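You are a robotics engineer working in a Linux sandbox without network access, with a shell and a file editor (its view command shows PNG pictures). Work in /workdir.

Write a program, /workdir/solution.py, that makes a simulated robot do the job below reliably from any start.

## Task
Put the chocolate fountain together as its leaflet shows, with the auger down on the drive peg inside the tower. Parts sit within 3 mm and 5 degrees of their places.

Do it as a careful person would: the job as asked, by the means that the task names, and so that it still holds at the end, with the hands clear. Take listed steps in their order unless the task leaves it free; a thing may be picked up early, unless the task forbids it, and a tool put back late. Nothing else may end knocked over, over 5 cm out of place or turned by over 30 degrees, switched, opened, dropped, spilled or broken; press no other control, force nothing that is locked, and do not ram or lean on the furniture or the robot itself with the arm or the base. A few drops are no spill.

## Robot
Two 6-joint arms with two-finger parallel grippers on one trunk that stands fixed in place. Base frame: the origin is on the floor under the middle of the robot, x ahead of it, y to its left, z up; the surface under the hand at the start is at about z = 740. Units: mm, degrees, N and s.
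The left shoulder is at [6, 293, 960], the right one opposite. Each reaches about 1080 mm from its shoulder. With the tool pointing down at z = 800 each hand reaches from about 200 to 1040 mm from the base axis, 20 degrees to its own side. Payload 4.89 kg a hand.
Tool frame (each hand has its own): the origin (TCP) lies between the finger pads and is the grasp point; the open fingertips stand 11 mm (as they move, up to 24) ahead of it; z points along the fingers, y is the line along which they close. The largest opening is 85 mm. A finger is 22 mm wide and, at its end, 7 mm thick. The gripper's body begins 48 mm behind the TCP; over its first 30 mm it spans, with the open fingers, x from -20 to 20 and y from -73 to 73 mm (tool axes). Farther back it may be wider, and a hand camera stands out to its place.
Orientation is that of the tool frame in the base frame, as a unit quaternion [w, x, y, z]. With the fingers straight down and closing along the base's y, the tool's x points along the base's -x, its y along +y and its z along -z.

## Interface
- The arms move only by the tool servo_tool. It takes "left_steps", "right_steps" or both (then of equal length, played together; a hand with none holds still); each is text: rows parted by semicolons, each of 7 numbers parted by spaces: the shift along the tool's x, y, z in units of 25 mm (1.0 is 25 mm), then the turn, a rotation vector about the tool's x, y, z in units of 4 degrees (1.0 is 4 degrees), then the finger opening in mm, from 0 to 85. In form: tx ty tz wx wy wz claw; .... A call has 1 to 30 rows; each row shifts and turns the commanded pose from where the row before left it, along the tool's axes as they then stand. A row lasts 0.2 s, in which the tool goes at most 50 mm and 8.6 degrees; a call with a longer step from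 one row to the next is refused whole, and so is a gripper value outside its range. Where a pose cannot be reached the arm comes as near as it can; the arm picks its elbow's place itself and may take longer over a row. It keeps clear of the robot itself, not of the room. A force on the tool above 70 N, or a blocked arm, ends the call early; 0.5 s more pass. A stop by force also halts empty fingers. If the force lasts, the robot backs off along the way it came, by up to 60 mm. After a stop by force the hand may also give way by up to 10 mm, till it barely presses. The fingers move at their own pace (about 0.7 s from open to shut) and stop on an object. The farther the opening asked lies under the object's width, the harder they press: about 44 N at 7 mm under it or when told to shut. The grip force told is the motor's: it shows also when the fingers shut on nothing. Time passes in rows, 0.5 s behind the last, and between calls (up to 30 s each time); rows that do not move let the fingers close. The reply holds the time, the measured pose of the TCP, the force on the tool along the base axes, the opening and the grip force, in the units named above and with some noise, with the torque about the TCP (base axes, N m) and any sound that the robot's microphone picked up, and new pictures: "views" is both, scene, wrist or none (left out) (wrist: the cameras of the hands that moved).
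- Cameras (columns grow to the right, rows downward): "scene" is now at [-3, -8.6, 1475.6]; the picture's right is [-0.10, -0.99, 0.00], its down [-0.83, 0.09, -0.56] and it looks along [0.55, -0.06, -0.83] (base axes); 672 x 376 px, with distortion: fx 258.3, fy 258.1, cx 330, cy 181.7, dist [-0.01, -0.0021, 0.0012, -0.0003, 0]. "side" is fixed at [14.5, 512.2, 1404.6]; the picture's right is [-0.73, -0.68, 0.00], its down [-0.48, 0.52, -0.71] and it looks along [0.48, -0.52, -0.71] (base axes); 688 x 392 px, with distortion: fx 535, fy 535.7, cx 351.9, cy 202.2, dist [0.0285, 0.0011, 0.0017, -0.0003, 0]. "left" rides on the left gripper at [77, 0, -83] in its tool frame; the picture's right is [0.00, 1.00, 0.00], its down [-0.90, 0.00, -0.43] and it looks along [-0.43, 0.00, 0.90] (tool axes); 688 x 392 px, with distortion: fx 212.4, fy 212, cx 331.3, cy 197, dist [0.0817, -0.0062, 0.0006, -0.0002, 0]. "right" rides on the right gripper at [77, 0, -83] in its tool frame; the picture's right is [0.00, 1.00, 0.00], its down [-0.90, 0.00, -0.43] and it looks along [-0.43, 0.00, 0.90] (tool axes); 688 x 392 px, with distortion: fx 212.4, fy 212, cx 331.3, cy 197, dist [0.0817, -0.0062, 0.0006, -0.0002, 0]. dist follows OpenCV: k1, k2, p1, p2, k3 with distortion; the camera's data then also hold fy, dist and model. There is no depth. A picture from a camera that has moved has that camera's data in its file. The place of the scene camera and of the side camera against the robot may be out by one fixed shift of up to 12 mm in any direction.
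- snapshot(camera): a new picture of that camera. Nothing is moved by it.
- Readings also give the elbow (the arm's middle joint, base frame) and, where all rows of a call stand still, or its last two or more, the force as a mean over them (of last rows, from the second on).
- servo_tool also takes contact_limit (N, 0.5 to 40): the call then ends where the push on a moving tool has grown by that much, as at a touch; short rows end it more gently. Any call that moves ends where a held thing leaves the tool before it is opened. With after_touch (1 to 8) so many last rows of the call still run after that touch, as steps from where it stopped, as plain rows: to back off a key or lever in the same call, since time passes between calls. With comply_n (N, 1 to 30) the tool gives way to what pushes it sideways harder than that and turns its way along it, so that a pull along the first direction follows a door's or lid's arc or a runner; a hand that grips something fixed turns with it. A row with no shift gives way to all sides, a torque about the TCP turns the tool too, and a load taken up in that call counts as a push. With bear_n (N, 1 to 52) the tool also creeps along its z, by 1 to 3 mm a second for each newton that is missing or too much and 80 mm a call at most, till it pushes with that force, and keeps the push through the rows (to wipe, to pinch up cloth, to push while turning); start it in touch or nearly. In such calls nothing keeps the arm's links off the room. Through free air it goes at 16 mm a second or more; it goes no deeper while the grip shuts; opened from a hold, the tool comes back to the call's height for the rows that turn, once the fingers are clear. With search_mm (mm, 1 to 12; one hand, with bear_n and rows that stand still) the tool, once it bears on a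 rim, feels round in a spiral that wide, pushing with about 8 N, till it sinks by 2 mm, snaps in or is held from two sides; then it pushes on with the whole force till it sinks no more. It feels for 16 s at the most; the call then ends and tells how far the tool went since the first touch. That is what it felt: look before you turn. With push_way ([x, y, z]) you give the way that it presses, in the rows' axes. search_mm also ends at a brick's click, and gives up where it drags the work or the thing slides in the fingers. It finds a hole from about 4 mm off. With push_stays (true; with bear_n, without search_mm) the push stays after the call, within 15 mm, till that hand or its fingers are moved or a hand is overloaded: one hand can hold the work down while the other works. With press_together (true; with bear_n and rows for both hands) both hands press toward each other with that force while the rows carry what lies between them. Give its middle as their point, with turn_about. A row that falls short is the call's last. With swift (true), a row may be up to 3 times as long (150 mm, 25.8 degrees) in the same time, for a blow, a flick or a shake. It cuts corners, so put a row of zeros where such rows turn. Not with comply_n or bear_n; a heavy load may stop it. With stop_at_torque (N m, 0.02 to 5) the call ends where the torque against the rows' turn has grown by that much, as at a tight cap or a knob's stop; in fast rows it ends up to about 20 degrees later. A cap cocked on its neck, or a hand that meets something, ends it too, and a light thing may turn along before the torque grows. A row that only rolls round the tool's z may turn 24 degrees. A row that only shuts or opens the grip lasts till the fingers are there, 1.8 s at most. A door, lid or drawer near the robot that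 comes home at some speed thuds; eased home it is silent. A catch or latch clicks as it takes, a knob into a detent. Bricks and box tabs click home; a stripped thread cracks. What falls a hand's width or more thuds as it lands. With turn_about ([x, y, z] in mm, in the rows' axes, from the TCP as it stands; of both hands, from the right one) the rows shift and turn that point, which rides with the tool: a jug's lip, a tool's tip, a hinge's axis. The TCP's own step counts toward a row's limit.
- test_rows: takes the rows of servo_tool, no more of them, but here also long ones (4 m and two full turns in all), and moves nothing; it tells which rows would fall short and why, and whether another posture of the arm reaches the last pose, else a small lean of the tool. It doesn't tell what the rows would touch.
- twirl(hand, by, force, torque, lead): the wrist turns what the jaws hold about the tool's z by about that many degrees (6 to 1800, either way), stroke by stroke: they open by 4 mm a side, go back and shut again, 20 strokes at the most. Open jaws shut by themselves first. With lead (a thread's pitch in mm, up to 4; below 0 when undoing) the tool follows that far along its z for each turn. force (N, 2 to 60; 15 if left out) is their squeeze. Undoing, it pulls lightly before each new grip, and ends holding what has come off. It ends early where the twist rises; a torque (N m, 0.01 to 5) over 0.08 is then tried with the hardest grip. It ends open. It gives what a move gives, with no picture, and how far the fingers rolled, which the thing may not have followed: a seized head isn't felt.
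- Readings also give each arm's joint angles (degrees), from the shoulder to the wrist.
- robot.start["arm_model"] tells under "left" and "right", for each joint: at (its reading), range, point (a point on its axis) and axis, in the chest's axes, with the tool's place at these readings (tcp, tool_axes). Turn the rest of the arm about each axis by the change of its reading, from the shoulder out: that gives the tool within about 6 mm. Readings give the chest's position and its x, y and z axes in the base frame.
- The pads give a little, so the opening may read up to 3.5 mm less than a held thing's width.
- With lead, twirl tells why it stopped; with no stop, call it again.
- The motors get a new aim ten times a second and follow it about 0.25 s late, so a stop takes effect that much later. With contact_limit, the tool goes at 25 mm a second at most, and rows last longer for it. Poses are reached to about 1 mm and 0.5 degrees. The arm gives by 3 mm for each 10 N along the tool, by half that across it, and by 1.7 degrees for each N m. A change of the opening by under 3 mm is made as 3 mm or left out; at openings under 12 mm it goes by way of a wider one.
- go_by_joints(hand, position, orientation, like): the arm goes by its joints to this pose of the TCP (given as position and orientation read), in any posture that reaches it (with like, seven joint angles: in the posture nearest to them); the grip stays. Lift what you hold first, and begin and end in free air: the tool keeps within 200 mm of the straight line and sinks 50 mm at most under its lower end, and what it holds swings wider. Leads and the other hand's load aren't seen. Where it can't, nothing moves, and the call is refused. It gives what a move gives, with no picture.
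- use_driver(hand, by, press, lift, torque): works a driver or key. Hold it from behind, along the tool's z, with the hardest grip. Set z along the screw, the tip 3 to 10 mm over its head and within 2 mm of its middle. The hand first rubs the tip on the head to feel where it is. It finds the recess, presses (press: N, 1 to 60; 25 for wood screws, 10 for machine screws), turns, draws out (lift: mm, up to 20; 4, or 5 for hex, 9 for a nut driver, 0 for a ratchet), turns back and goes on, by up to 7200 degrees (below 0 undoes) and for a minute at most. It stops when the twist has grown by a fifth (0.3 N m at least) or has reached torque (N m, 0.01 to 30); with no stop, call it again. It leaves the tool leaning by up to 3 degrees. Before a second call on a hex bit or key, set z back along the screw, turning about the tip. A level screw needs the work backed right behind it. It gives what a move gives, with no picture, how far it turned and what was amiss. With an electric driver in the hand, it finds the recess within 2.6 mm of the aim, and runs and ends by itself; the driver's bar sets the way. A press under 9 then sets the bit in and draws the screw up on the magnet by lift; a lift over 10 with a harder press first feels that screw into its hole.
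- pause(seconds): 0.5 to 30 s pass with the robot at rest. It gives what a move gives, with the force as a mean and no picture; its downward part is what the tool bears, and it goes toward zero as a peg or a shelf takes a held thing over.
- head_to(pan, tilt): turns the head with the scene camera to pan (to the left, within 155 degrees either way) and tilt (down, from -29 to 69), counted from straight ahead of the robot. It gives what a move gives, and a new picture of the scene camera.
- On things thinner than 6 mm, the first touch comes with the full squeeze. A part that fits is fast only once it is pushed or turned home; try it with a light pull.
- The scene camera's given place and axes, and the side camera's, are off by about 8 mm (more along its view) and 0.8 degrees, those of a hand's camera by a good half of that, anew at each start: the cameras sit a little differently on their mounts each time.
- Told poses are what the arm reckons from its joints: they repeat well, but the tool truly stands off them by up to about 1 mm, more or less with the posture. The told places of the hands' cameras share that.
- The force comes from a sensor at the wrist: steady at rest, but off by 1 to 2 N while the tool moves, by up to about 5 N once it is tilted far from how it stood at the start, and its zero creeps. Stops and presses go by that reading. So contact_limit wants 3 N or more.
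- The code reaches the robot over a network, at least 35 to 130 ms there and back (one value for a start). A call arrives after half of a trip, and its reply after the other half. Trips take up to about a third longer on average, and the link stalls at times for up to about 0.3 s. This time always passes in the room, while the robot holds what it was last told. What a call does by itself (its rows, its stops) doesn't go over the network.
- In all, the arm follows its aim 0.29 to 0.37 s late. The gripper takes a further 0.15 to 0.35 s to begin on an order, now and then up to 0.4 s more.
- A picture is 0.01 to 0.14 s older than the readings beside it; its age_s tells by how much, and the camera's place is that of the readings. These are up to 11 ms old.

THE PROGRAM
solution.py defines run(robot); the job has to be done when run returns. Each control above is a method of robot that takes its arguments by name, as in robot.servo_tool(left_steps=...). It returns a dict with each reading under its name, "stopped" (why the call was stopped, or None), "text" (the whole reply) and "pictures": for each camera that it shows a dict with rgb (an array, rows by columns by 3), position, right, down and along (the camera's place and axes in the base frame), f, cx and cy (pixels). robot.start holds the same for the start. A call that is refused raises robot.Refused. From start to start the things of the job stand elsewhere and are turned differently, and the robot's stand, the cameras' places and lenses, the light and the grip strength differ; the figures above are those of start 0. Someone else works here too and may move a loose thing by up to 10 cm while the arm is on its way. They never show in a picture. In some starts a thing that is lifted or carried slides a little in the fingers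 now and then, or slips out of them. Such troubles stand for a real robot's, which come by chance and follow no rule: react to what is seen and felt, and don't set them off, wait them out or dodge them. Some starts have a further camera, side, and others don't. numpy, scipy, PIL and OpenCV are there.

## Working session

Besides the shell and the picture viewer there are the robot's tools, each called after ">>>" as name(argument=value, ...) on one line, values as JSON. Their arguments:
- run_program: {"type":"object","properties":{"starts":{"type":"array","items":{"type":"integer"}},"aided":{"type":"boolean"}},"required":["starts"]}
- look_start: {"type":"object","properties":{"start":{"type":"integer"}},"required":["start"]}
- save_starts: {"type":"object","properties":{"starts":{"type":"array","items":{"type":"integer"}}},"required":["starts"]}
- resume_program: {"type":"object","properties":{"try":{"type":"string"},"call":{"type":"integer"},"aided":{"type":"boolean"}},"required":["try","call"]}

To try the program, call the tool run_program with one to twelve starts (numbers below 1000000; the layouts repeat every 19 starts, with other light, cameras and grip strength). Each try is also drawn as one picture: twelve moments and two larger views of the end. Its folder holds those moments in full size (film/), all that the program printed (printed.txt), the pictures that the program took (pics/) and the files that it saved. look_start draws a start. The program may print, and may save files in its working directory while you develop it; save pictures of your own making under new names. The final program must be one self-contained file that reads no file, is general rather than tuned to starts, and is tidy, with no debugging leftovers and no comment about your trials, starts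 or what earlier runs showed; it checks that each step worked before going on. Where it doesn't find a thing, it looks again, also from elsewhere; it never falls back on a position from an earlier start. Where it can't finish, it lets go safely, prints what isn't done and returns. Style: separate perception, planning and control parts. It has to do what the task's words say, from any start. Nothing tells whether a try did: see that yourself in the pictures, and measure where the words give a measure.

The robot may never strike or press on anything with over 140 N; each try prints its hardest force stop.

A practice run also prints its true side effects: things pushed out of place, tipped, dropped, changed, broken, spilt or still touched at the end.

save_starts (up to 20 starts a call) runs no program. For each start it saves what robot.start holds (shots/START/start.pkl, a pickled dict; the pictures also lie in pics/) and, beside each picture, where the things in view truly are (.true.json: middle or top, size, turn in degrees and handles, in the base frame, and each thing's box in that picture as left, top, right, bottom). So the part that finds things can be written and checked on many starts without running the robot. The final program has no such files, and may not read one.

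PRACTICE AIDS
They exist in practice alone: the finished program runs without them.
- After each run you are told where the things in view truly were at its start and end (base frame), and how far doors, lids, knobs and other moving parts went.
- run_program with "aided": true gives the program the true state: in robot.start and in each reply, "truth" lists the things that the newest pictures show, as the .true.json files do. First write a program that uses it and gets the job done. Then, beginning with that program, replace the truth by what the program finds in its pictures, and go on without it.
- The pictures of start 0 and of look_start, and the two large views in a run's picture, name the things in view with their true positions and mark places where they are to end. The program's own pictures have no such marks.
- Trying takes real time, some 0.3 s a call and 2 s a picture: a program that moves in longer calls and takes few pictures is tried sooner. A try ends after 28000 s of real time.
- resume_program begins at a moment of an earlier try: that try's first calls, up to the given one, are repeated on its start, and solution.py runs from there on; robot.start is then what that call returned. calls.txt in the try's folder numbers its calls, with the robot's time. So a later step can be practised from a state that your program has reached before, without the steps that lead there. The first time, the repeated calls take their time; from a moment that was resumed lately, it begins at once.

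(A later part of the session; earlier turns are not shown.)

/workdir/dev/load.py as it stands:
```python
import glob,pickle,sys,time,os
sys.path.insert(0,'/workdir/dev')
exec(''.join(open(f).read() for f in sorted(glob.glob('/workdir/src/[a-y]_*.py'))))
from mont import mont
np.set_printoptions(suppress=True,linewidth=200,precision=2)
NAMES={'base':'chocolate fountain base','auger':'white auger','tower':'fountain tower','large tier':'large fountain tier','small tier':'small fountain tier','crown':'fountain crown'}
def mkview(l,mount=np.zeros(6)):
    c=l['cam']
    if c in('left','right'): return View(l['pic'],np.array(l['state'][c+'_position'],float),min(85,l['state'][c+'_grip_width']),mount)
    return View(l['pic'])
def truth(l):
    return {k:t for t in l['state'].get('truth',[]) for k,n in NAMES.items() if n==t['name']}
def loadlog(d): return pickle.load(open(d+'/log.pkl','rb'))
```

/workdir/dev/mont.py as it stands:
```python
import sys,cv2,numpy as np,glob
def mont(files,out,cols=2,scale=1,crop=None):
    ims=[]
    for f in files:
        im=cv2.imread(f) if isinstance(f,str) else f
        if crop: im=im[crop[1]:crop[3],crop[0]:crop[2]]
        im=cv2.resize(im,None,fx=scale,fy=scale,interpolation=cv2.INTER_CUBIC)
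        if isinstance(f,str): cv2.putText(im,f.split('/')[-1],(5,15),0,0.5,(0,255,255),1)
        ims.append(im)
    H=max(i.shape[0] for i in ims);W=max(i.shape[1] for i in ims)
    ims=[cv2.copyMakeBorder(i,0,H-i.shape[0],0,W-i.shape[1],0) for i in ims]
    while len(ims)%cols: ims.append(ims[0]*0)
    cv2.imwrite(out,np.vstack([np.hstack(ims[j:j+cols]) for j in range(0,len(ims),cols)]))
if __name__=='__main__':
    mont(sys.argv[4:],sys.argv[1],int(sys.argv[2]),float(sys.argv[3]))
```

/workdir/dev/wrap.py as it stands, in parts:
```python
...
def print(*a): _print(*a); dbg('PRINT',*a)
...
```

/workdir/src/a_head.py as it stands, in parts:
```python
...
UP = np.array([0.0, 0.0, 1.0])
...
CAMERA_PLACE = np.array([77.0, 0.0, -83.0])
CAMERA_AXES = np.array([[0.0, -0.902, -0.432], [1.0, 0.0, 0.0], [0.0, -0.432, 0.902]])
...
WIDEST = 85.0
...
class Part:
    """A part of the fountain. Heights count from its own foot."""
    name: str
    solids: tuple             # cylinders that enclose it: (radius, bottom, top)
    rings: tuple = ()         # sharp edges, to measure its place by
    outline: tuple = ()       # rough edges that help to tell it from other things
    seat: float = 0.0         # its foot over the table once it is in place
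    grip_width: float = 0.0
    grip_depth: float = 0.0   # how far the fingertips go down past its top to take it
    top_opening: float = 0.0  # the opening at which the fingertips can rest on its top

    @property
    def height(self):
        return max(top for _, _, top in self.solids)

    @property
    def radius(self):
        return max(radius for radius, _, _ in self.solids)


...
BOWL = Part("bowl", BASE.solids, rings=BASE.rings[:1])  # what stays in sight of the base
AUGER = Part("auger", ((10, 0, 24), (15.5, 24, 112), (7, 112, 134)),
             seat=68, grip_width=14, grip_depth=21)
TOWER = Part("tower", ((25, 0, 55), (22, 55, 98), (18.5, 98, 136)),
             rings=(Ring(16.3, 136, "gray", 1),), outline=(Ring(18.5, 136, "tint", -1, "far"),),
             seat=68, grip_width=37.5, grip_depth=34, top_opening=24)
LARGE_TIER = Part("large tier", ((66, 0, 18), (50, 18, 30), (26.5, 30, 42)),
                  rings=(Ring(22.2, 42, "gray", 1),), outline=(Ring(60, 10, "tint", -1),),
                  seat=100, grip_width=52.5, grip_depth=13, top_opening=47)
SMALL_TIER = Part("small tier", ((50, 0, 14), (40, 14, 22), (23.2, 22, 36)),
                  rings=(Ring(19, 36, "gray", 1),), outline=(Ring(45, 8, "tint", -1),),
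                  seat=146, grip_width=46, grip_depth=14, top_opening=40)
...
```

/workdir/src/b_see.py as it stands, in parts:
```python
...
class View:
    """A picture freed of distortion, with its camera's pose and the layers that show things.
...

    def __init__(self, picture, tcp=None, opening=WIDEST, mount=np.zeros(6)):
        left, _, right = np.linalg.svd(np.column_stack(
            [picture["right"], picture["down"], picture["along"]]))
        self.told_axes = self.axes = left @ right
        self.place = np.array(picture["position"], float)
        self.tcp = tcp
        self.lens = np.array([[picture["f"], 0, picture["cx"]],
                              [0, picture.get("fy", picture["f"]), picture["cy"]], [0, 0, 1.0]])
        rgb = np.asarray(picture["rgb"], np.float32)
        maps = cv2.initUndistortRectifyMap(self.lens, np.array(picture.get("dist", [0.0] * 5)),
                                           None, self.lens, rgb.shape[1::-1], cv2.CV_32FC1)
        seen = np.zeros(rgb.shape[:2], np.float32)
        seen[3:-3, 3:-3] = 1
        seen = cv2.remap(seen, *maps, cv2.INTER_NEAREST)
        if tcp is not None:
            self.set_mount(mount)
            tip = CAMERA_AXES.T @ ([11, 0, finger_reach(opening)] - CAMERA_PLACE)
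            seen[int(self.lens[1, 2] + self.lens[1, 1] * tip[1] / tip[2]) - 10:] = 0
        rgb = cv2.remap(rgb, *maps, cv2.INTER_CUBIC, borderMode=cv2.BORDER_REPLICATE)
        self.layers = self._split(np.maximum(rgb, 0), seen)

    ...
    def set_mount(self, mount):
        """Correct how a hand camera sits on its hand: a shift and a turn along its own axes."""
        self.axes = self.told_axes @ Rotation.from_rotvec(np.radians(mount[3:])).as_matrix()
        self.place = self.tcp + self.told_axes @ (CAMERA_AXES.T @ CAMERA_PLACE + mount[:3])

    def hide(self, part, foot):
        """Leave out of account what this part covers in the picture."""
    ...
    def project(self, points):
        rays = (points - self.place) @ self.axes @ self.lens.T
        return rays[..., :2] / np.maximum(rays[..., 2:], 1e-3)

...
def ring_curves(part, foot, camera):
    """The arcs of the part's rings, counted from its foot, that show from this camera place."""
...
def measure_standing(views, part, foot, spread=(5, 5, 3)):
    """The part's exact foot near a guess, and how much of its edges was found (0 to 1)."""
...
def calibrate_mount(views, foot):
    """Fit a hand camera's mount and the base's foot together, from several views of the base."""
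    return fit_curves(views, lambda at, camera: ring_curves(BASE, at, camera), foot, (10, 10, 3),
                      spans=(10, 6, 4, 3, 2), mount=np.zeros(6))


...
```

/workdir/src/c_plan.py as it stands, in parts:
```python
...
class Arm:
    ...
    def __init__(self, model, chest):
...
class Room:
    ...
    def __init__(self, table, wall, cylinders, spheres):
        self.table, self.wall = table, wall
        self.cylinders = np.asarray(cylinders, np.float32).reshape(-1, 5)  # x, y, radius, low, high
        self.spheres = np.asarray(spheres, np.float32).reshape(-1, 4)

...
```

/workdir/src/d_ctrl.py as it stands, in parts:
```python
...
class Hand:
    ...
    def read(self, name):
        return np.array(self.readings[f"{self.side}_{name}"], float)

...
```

View /tmp/h1.png

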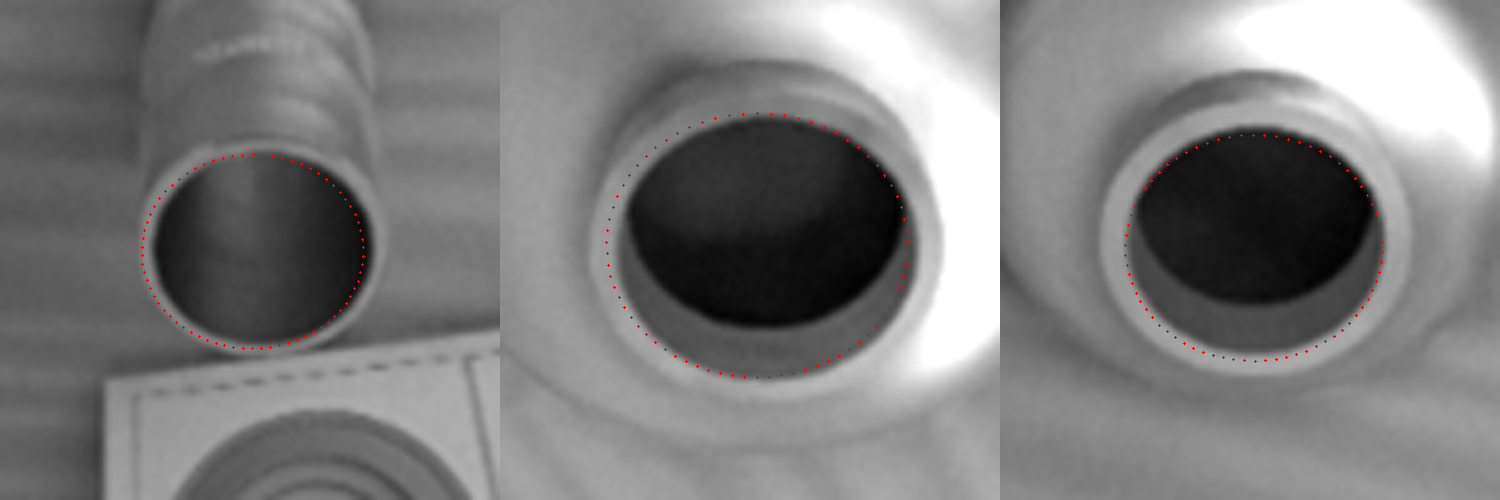

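```bash
cd /workdir && cat > /tmp/h2.py <<'EOF'
exec(open('/workdir/dev/load.py').read())
L=loadlog('runs/009_start0')
for i,l in enumerate(L):
    c=l['cam']
    if c not in('left','right'): continue
    p=l['pic']; s=l['state']
    R=Rotation.from_quat(np.roll(s[c+'_orientation'],-1)).as_matrix()
    A=np.column_stack([p['right'],p['down'],p['along']])
    d=R.T@(np.array(p['position'])-s[c+'_position'])
    rv=np.degrees(Rotation.from_matrix((R@CAMERA_AXES).T@A).as_rotvec())
    print(i,c,l['tag'][:30],d,rv,p.get('age_s'))
print(p.keys(), p['position'],p['right'], s[c+'_orientation'])
EOF
python /tmp/h2.py
```

```text
1 right start [ 75.7   -0.65 -82.7 ] [-0.03  0.01  0.14] 0.088
2 left start [ 77.8   0.4 -83.4] [-0.01  0.02  0.08] 0.071
4 left 4 survey/sweep/shoot [ 77.63   0.22 -83.86] [ 0.07 -0.09  0.13] 0.101
5 left 6 survey/sweep/shoot [ 78.47   0.2  -83.64] [-0.12  0.02  0.05] 0.08
6 left 8 survey/sweep/shoot [ 77.97   0.4  -83.24] [-0.06  0.03  0.1 ] 0.069
7 left 10 survey/sweep/shoot [ 77.9   -0.13 -83.4 ] [ 0.   -0.04  0.05] 0.081
8 left 12 survey/sweep/shoot [ 77.73  -0.1  -83.86] [0.06 0.02 0.06] 0.083
9 left 14 survey/calibrate/shoot [ 77.94   0.17 -83.72] [0.01 0.06 0.08] 0.088
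10 left 16 survey/calibrate/shoot [ 76.98   1.29 -83.37] [ 0.03 -0.14  0.1 ] 0.075
11 left 18 survey/calibrate/shoot [ 77.94  -0.15 -82.99] [-0.04  0.13  0.05] 0.075
12 left 20 survey/calibrate/shoot [ 77.31  -1.03 -83.73] [0.14 0.06 0.11] 0.091
13 left 22 survey/calibrate/shoot [ 77.63   0.19 -83.9 ] [ 0.01 -0.05  0.09] 0.088
14 left 24 survey/calibrate/shoot [ 78.08   0.15 -83.72] [-0.08 -0.04  0.05] 0.078
15 right 27 survey/sweep/shoot [ 75.14  -0.82 -83.25] [0.04 0.09 0.2 ] 0.081
16 right 29 survey/sweep/shoot [ 75.86  -0.29 -82.85] [-0.01 -0.03  0.13] 0.071
17 right 31 survey/sweep/shoot [ 75.8   -0.35 -82.9 ] [-0.08  0.09  0.22] 0.093
18 right 33 survey/sweep/shoot [ 75.44  -0.64 -82.55] [-0.03  0.08  0.14] 0.102
19 right 35 survey/sweep/shoot [ 75.7  -0.2 -83.1] [0.02 0.05 0.12] 0.07
20 right 37 survey/calibrate/shoot [ 75.5   -0.57 -82.8 ] [-0.01  0.01  0.11] 0.07
21 right 39 survey/calibrate/shoot [ 77.21  -1.4  -82.59] [-0.11 -0.12  0.11] 0.093
22 right 41 survey/calibrate/shoot [ 75.51  -0.79 -83.7 ] [0.02 0.06 0.12] 0.093
23 right 43 survey/calibrate/shoot [ 76.32   0.83 -82.84] [0.11 0.11 0.1 ] 0.07
24 right 45 survey/calibrate/shoot [ 75.87  -0.52 -82.44] [-0.1  -0.05  0.1 ] 0.1
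25 right 47 survey/calibrate/shoot [ 74.53  -0.29 -82.96] [ 0.05 -0.03  0.14] 0.09
26 left 50 fit/take/look_down/view/sho [ 77.84   0.25 -83.59] [-0.02 -0.06 -0.  ] 0.091
27 left 52 fit/take/view/shoot [ 77.79  -0.13 -83.79] [0.05 0.05 0.11] 0.1
28 left 59 fit/bring_over/view/shoot [ 77.74  -0.59 -83.79] [0.04 0.13 0.12] 0.084
29 right 74 fit/take/look_down/view/sho [ 76.02   0.89 -82.77] [0.07 0.04 0.1 ] 0.094
30 right 76 fit/take/view/shoot [ 75.27  -0.38 -83.  ] [0.02 0.05 0.13] 0.101
31 right 84 fit/bring_over/view/shoot [ 75.86  -0.74 -82.88] [-0.01 -0.11  0.02] 0.099
32 right 101 fit/take/look_down/view/sh [ 75.27  -0.73 -83.25] [-0.02  0.09  0.13] 0.093
33 right 103 fit/take/view/shoot [ 76.65  -1.28 -82.84] [-0.04 -0.15  0.1 ] 0.086
34 right 110 fit/bring_over/view/shoot [ 75.88  -0.94 -83.06] [ 0.03 -0.01  0.08] 0.077
35 right 126 fit/take/look_down/view/sh [ 75.7   -0.51 -83.1 ] [-0.06  0.04  0.17] 0.073
36 right 128 fit/take/view/shoot [ 75.53  -0.69 -82.77] [-0.01  0.01  0.12] 0.07
37 right 133 fit/bring_over/view/shoot [ 76.15  -1.12 -83.17] [-0.01 -0.01  0.08] 0.081
38 right 149 fit/take/look_down/view/sh [ 76.69   1.54 -83.  ] [0.24 0.09 0.1 ] 0.085
39 right 151 fit/take/view/shoot [ 76.32  -1.26 -82.86] [-0.11 -0.08  0.04] 0.097
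40 left 158 survey/sweep/shoot [ 77.57   0.1  -83.71] [ 0.04 -0.01  0.05] 0.077
41 left 160 survey/sweep/shoot [ 78.     0.12 -83.5 ] [-0.05  0.05  0.14] 0.09
42 left 162 survey/sweep/shoot [ 77.93   0.36 -83.59] [-0.05  0.03  0.1 ] 0.099
43 left 164 survey/sweep/shoot [ 77.94   0.12 -83.69] [-0.11 -0.06  0.07] 0.1
44 left 166 survey/sweep/shoot [ 78.03   0.19 -83.53] [0.05 0.05 0.1 ] 0.069
45 right 169 survey/sweep/shoot [ 75.53  -0.68 -82.9 ] [-0.03  0.05  0.13] 0.085
46 right 171 survey/sweep/shoot [ 75.2   -0.06 -82.8 ] [-0.02  0.    0.19] 0.074
47 right 173 survey/sweep/shoot [ 75.73  -0.62 -83.  ] [-0.13  0.01  0.06] 0.096
48 right 175 survey/sweep/shoot [ 75.4   -0.34 -83.05] [-0.04  0.04  0.1 ] 0.094
49 right 177 survey/sweep/shoot [ 75.13  -0.62 -83.25] [0.07 0.07 0.15] 0.083
dict_keys(['position', 'right', 'down', 'along', 'f', 'cx', 'cy', 'fy', 'dist', 'model', 'age_s', 'rgb']) [ 391.8   12.  1143. ] [-0.  1.  0.] [0.001, -0.001, 1.0, -0.001]
```

```bash
cd /workdir && cp -r src src_v1 && python - <<'EOF'
import re
def sub(path,old,new,cnt=1):
    s=open(path).read()
    assert s.count(old)>=1,(path,old)
    open(path,'w').write(s.replace(old,new) if cnt==0 else s.replace(old,new,cnt))
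A='src/a_head.py';B='src/b_see.py';C='src/c_plan.py';D='src/d_ctrl.py'
sub(A,'''    top_opening: float = 0.0  # the opening at which the fingertips can rest on its top
''','''    top_opening: float = 0.0  # the opening at which the fingertips can rest on its top
    side_holds: tuple = ()    # (height, width) where it is taken when it lies: by the top, the foot
''')
sub(A,"seat=68, grip_width=14, grip_depth=21)","seat=68, grip_width=14, grip_depth=21, side_holds=((126, 14), (9, 20)))")
sub(A,"seat=68, grip_width=37.5, grip_depth=34, top_opening=24)","seat=68, grip_width=37.5, grip_depth=34, top_opening=24,\n             side_holds=((120, 37.5), (30, 50)))")
sub(B,"def __init__(self, picture, tcp=None, opening=WIDEST, mount=np.zeros(6)):","def __init__(self, picture, opening=None, mount=np.zeros(6), offset=np.zeros(3)):")
sub(B,'''        self.told_axes = self.axes = left @ right
        self.place = np.array(picture["position"], float)
        self.tcp = tcp
''','''        self.told_axes, self.told_place = left @ right, np.array(picture["position"]) - offset
        self.set_mount(mount)
''')
sub(B,'''        if tcp is not None:
            self.set_mount(mount)
''','''        if opening is not None:  # a hand's camera: leave out the fingers
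''')
sub(B,"self.place = self.tcp + self.told_axes @ (CAMERA_AXES.T @ CAMERA_PLACE + mount[:3])","self.place = self.told_place + self.told_axes @ mount[:3]")
sub('dev/load.py',"View(l['pic'],np.array(l['state'][c+'_position'],float),min(85,l['state'][c+'_grip_width']),mount)","View(l['pic'],min(85,l['state'][c+'_grip_width']),mount,offset)")
sub('dev/load.py',"def mkview(l,mount=np.zeros(6)):","def mkview(l,mount=np.zeros(6),offset=np.zeros(3)):")
EOF
cat > /tmp/h3.py <<'EOF'
exec(open('/workdir/dev/load.py').read())
L=loadlog('runs/009_start0')
M={}
for side,idx in(('left',range(9,15)),('right',range(20,26))):
    foot,share,m=calibrate_mount([mkview(L[i]) for i in idx],np.array([469,12,740.])); print(side,foot,share,m); M[side]=(m,foot)
base=M['left'][1]; off=M['right'][1]-base
for a,b,part,g in((29,30,TOWER,[639.08,-245.7,739.4]),(32,33,LARGE_TIER,[371.9,242.68,737.9]),(35,36,SMALL_TIER,[403.6,-201.5,739.7])):
    for i in (a,b):
        print(part.name,i,measure_standing([mkview(L[i],M['right'][0],off)],part,np.array(g)))
for i,part,held in((31,TOWER,124),(34,LARGE_TIER,50),(37,SMALL_TIER,44)):
    v=mkview(L[i],M['right'][0],off); v.hide(part,np.array(L[i]['state']['right_position'])-held*UP)
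    print(i,measure_standing([v],BOWL,base,(5,5,.1)))
    for d in ([8,0,0],[0,8,0],[-8,0,0],[20,0,0],[0,20,0],[-20,0,0],[50,30,0]): print('   ',d,measure_standing([v],BOWL,base+d,(5,5,.1)))
v=mkview(L[34],M['right'][0],off); v.hide(LARGE_TIER,np.array(L[34]['state']['right_position'])-50*UP)
im=np.clip(np.dstack([v.layers['tint']*300+40]*3),0,255).astype(np.uint8); im[v.layers['seen']<1]//=2
c=ring_curves(BOWL,base,v.place)[0]
for p in v.project(base+c.points): cv2.circle(im,(int(p[0]+.5),int(p[1]+.5)),1,(0,0,255),-1)
cv2.imwrite('/tmp/h1.png',np.hstack([im[:,100:560],L[34]['pic']['rgb'][:,100:560,::-1]]))
EOF
python /tmp/h3.py
```

```text
left [466.92  12.76 739.66] 0.9888268156424581 [-1.5  -0.31 -4.67 -0.14  0.11  0.05]
right [469.3   12.74 739.18] 0.987724268177526 [-0.63  0.75  1.14 -0.33 -0.01 -0.09]
tower 29 (array([ 637.55, -245.43,  739.21]), np.float64(1.0))
tower 30 (array([ 638.04, -243.9 ,  738.48]), np.float64(1.0))
large tier 32 (array([370.84, 242.53, 738.27]), np.float64(1.0))
large tier 33 (array([369.6 , 243.91, 738.3 ]), np.float64(1.0))
small tier 35 (array([ 402.19, -201.62,  739.99]), np.float64(1.0))
small tier 36 (array([ 401.31, -201.25,  739.62]), np.float64(1.0))
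31 (array([467.4 ,  12.75, 742.04]), np.float64(1.0))
    [8, 0, 0] (array([467.4 ,  12.76, 742.04]), np.float64(1.0))
    [0, 8, 0] (array([467.4 ,  12.76, 742.04]), np.float64(1.0))
    [-8, 0, 0] (array([467.4 ,  12.75, 742.04]), np.float64(1.0))
    [20, 0, 0] (array([467.4 ,  12.76, 742.05]), np.float64(1.0))
    [0, 20, 0] (array([466.36,  32.11, 739.66]), np.float64(0.3090909090909091))
    [-20, 0, 0] (array([456.06,  13.45, 739.66]), np.float64(0.24561403508771928))
    [50, 30, 0] (array([508.01,  34.21, 739.66]), np.float64(0.19230769230769232))
34 (array([467.02,  12.98, 739.67]), np.float64(0.7))
    [8, 0, 0] (array([467.02,  12.98, 739.67]), np.float64(0.7))
    [0, 8, 0] (array([467.02,  12.98, 739.67]), np.float64(0.7))
    [-8, 0, 0] (array([467.02,  12.98, 739.67]), np.float64(0.7))
    [20, 0, 0] (array([487.36,  11.45, 739.66]), np.float64(0.1))
    [0, 20, 0] (array([467.01,  12.98, 739.67]), np.float64(0.7))
    [-20, 0, 0] (array([450.65,  12.69, 739.66]), np.float64(0.125))
    [50, 30, 0] (array([516.92,  42.76, 739.66]), np.float64(0.0))
37 (array([466.82,  12.83, 739.7 ]), np.float64(1.0))
    [8, 0, 0] (array([466.82,  12.83, 739.7 ]), np.float64(1.0))
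    [0, 8, 0] (array([466.82,  12.84, 739.7 ]), np.float64(1.0))
    [-8, 0, 0] (array([466.81,  12.86, 739.7 ]), np.float64(1.0))
    [20, 0, 0] (array([479.23,  10.64, 739.66]), np.float64(0.2))
    [0, 20, 0] (array([467.73,  28.72, 739.66]), np.float64(0.125))
    [-20, 0, 0] (array([447.38,  11.07, 739.65]), np.float64(0.18181818181818182))
    [50, 30, 0] (array([522.67,  42.39, 739.66]), np.float64(0.15))
```

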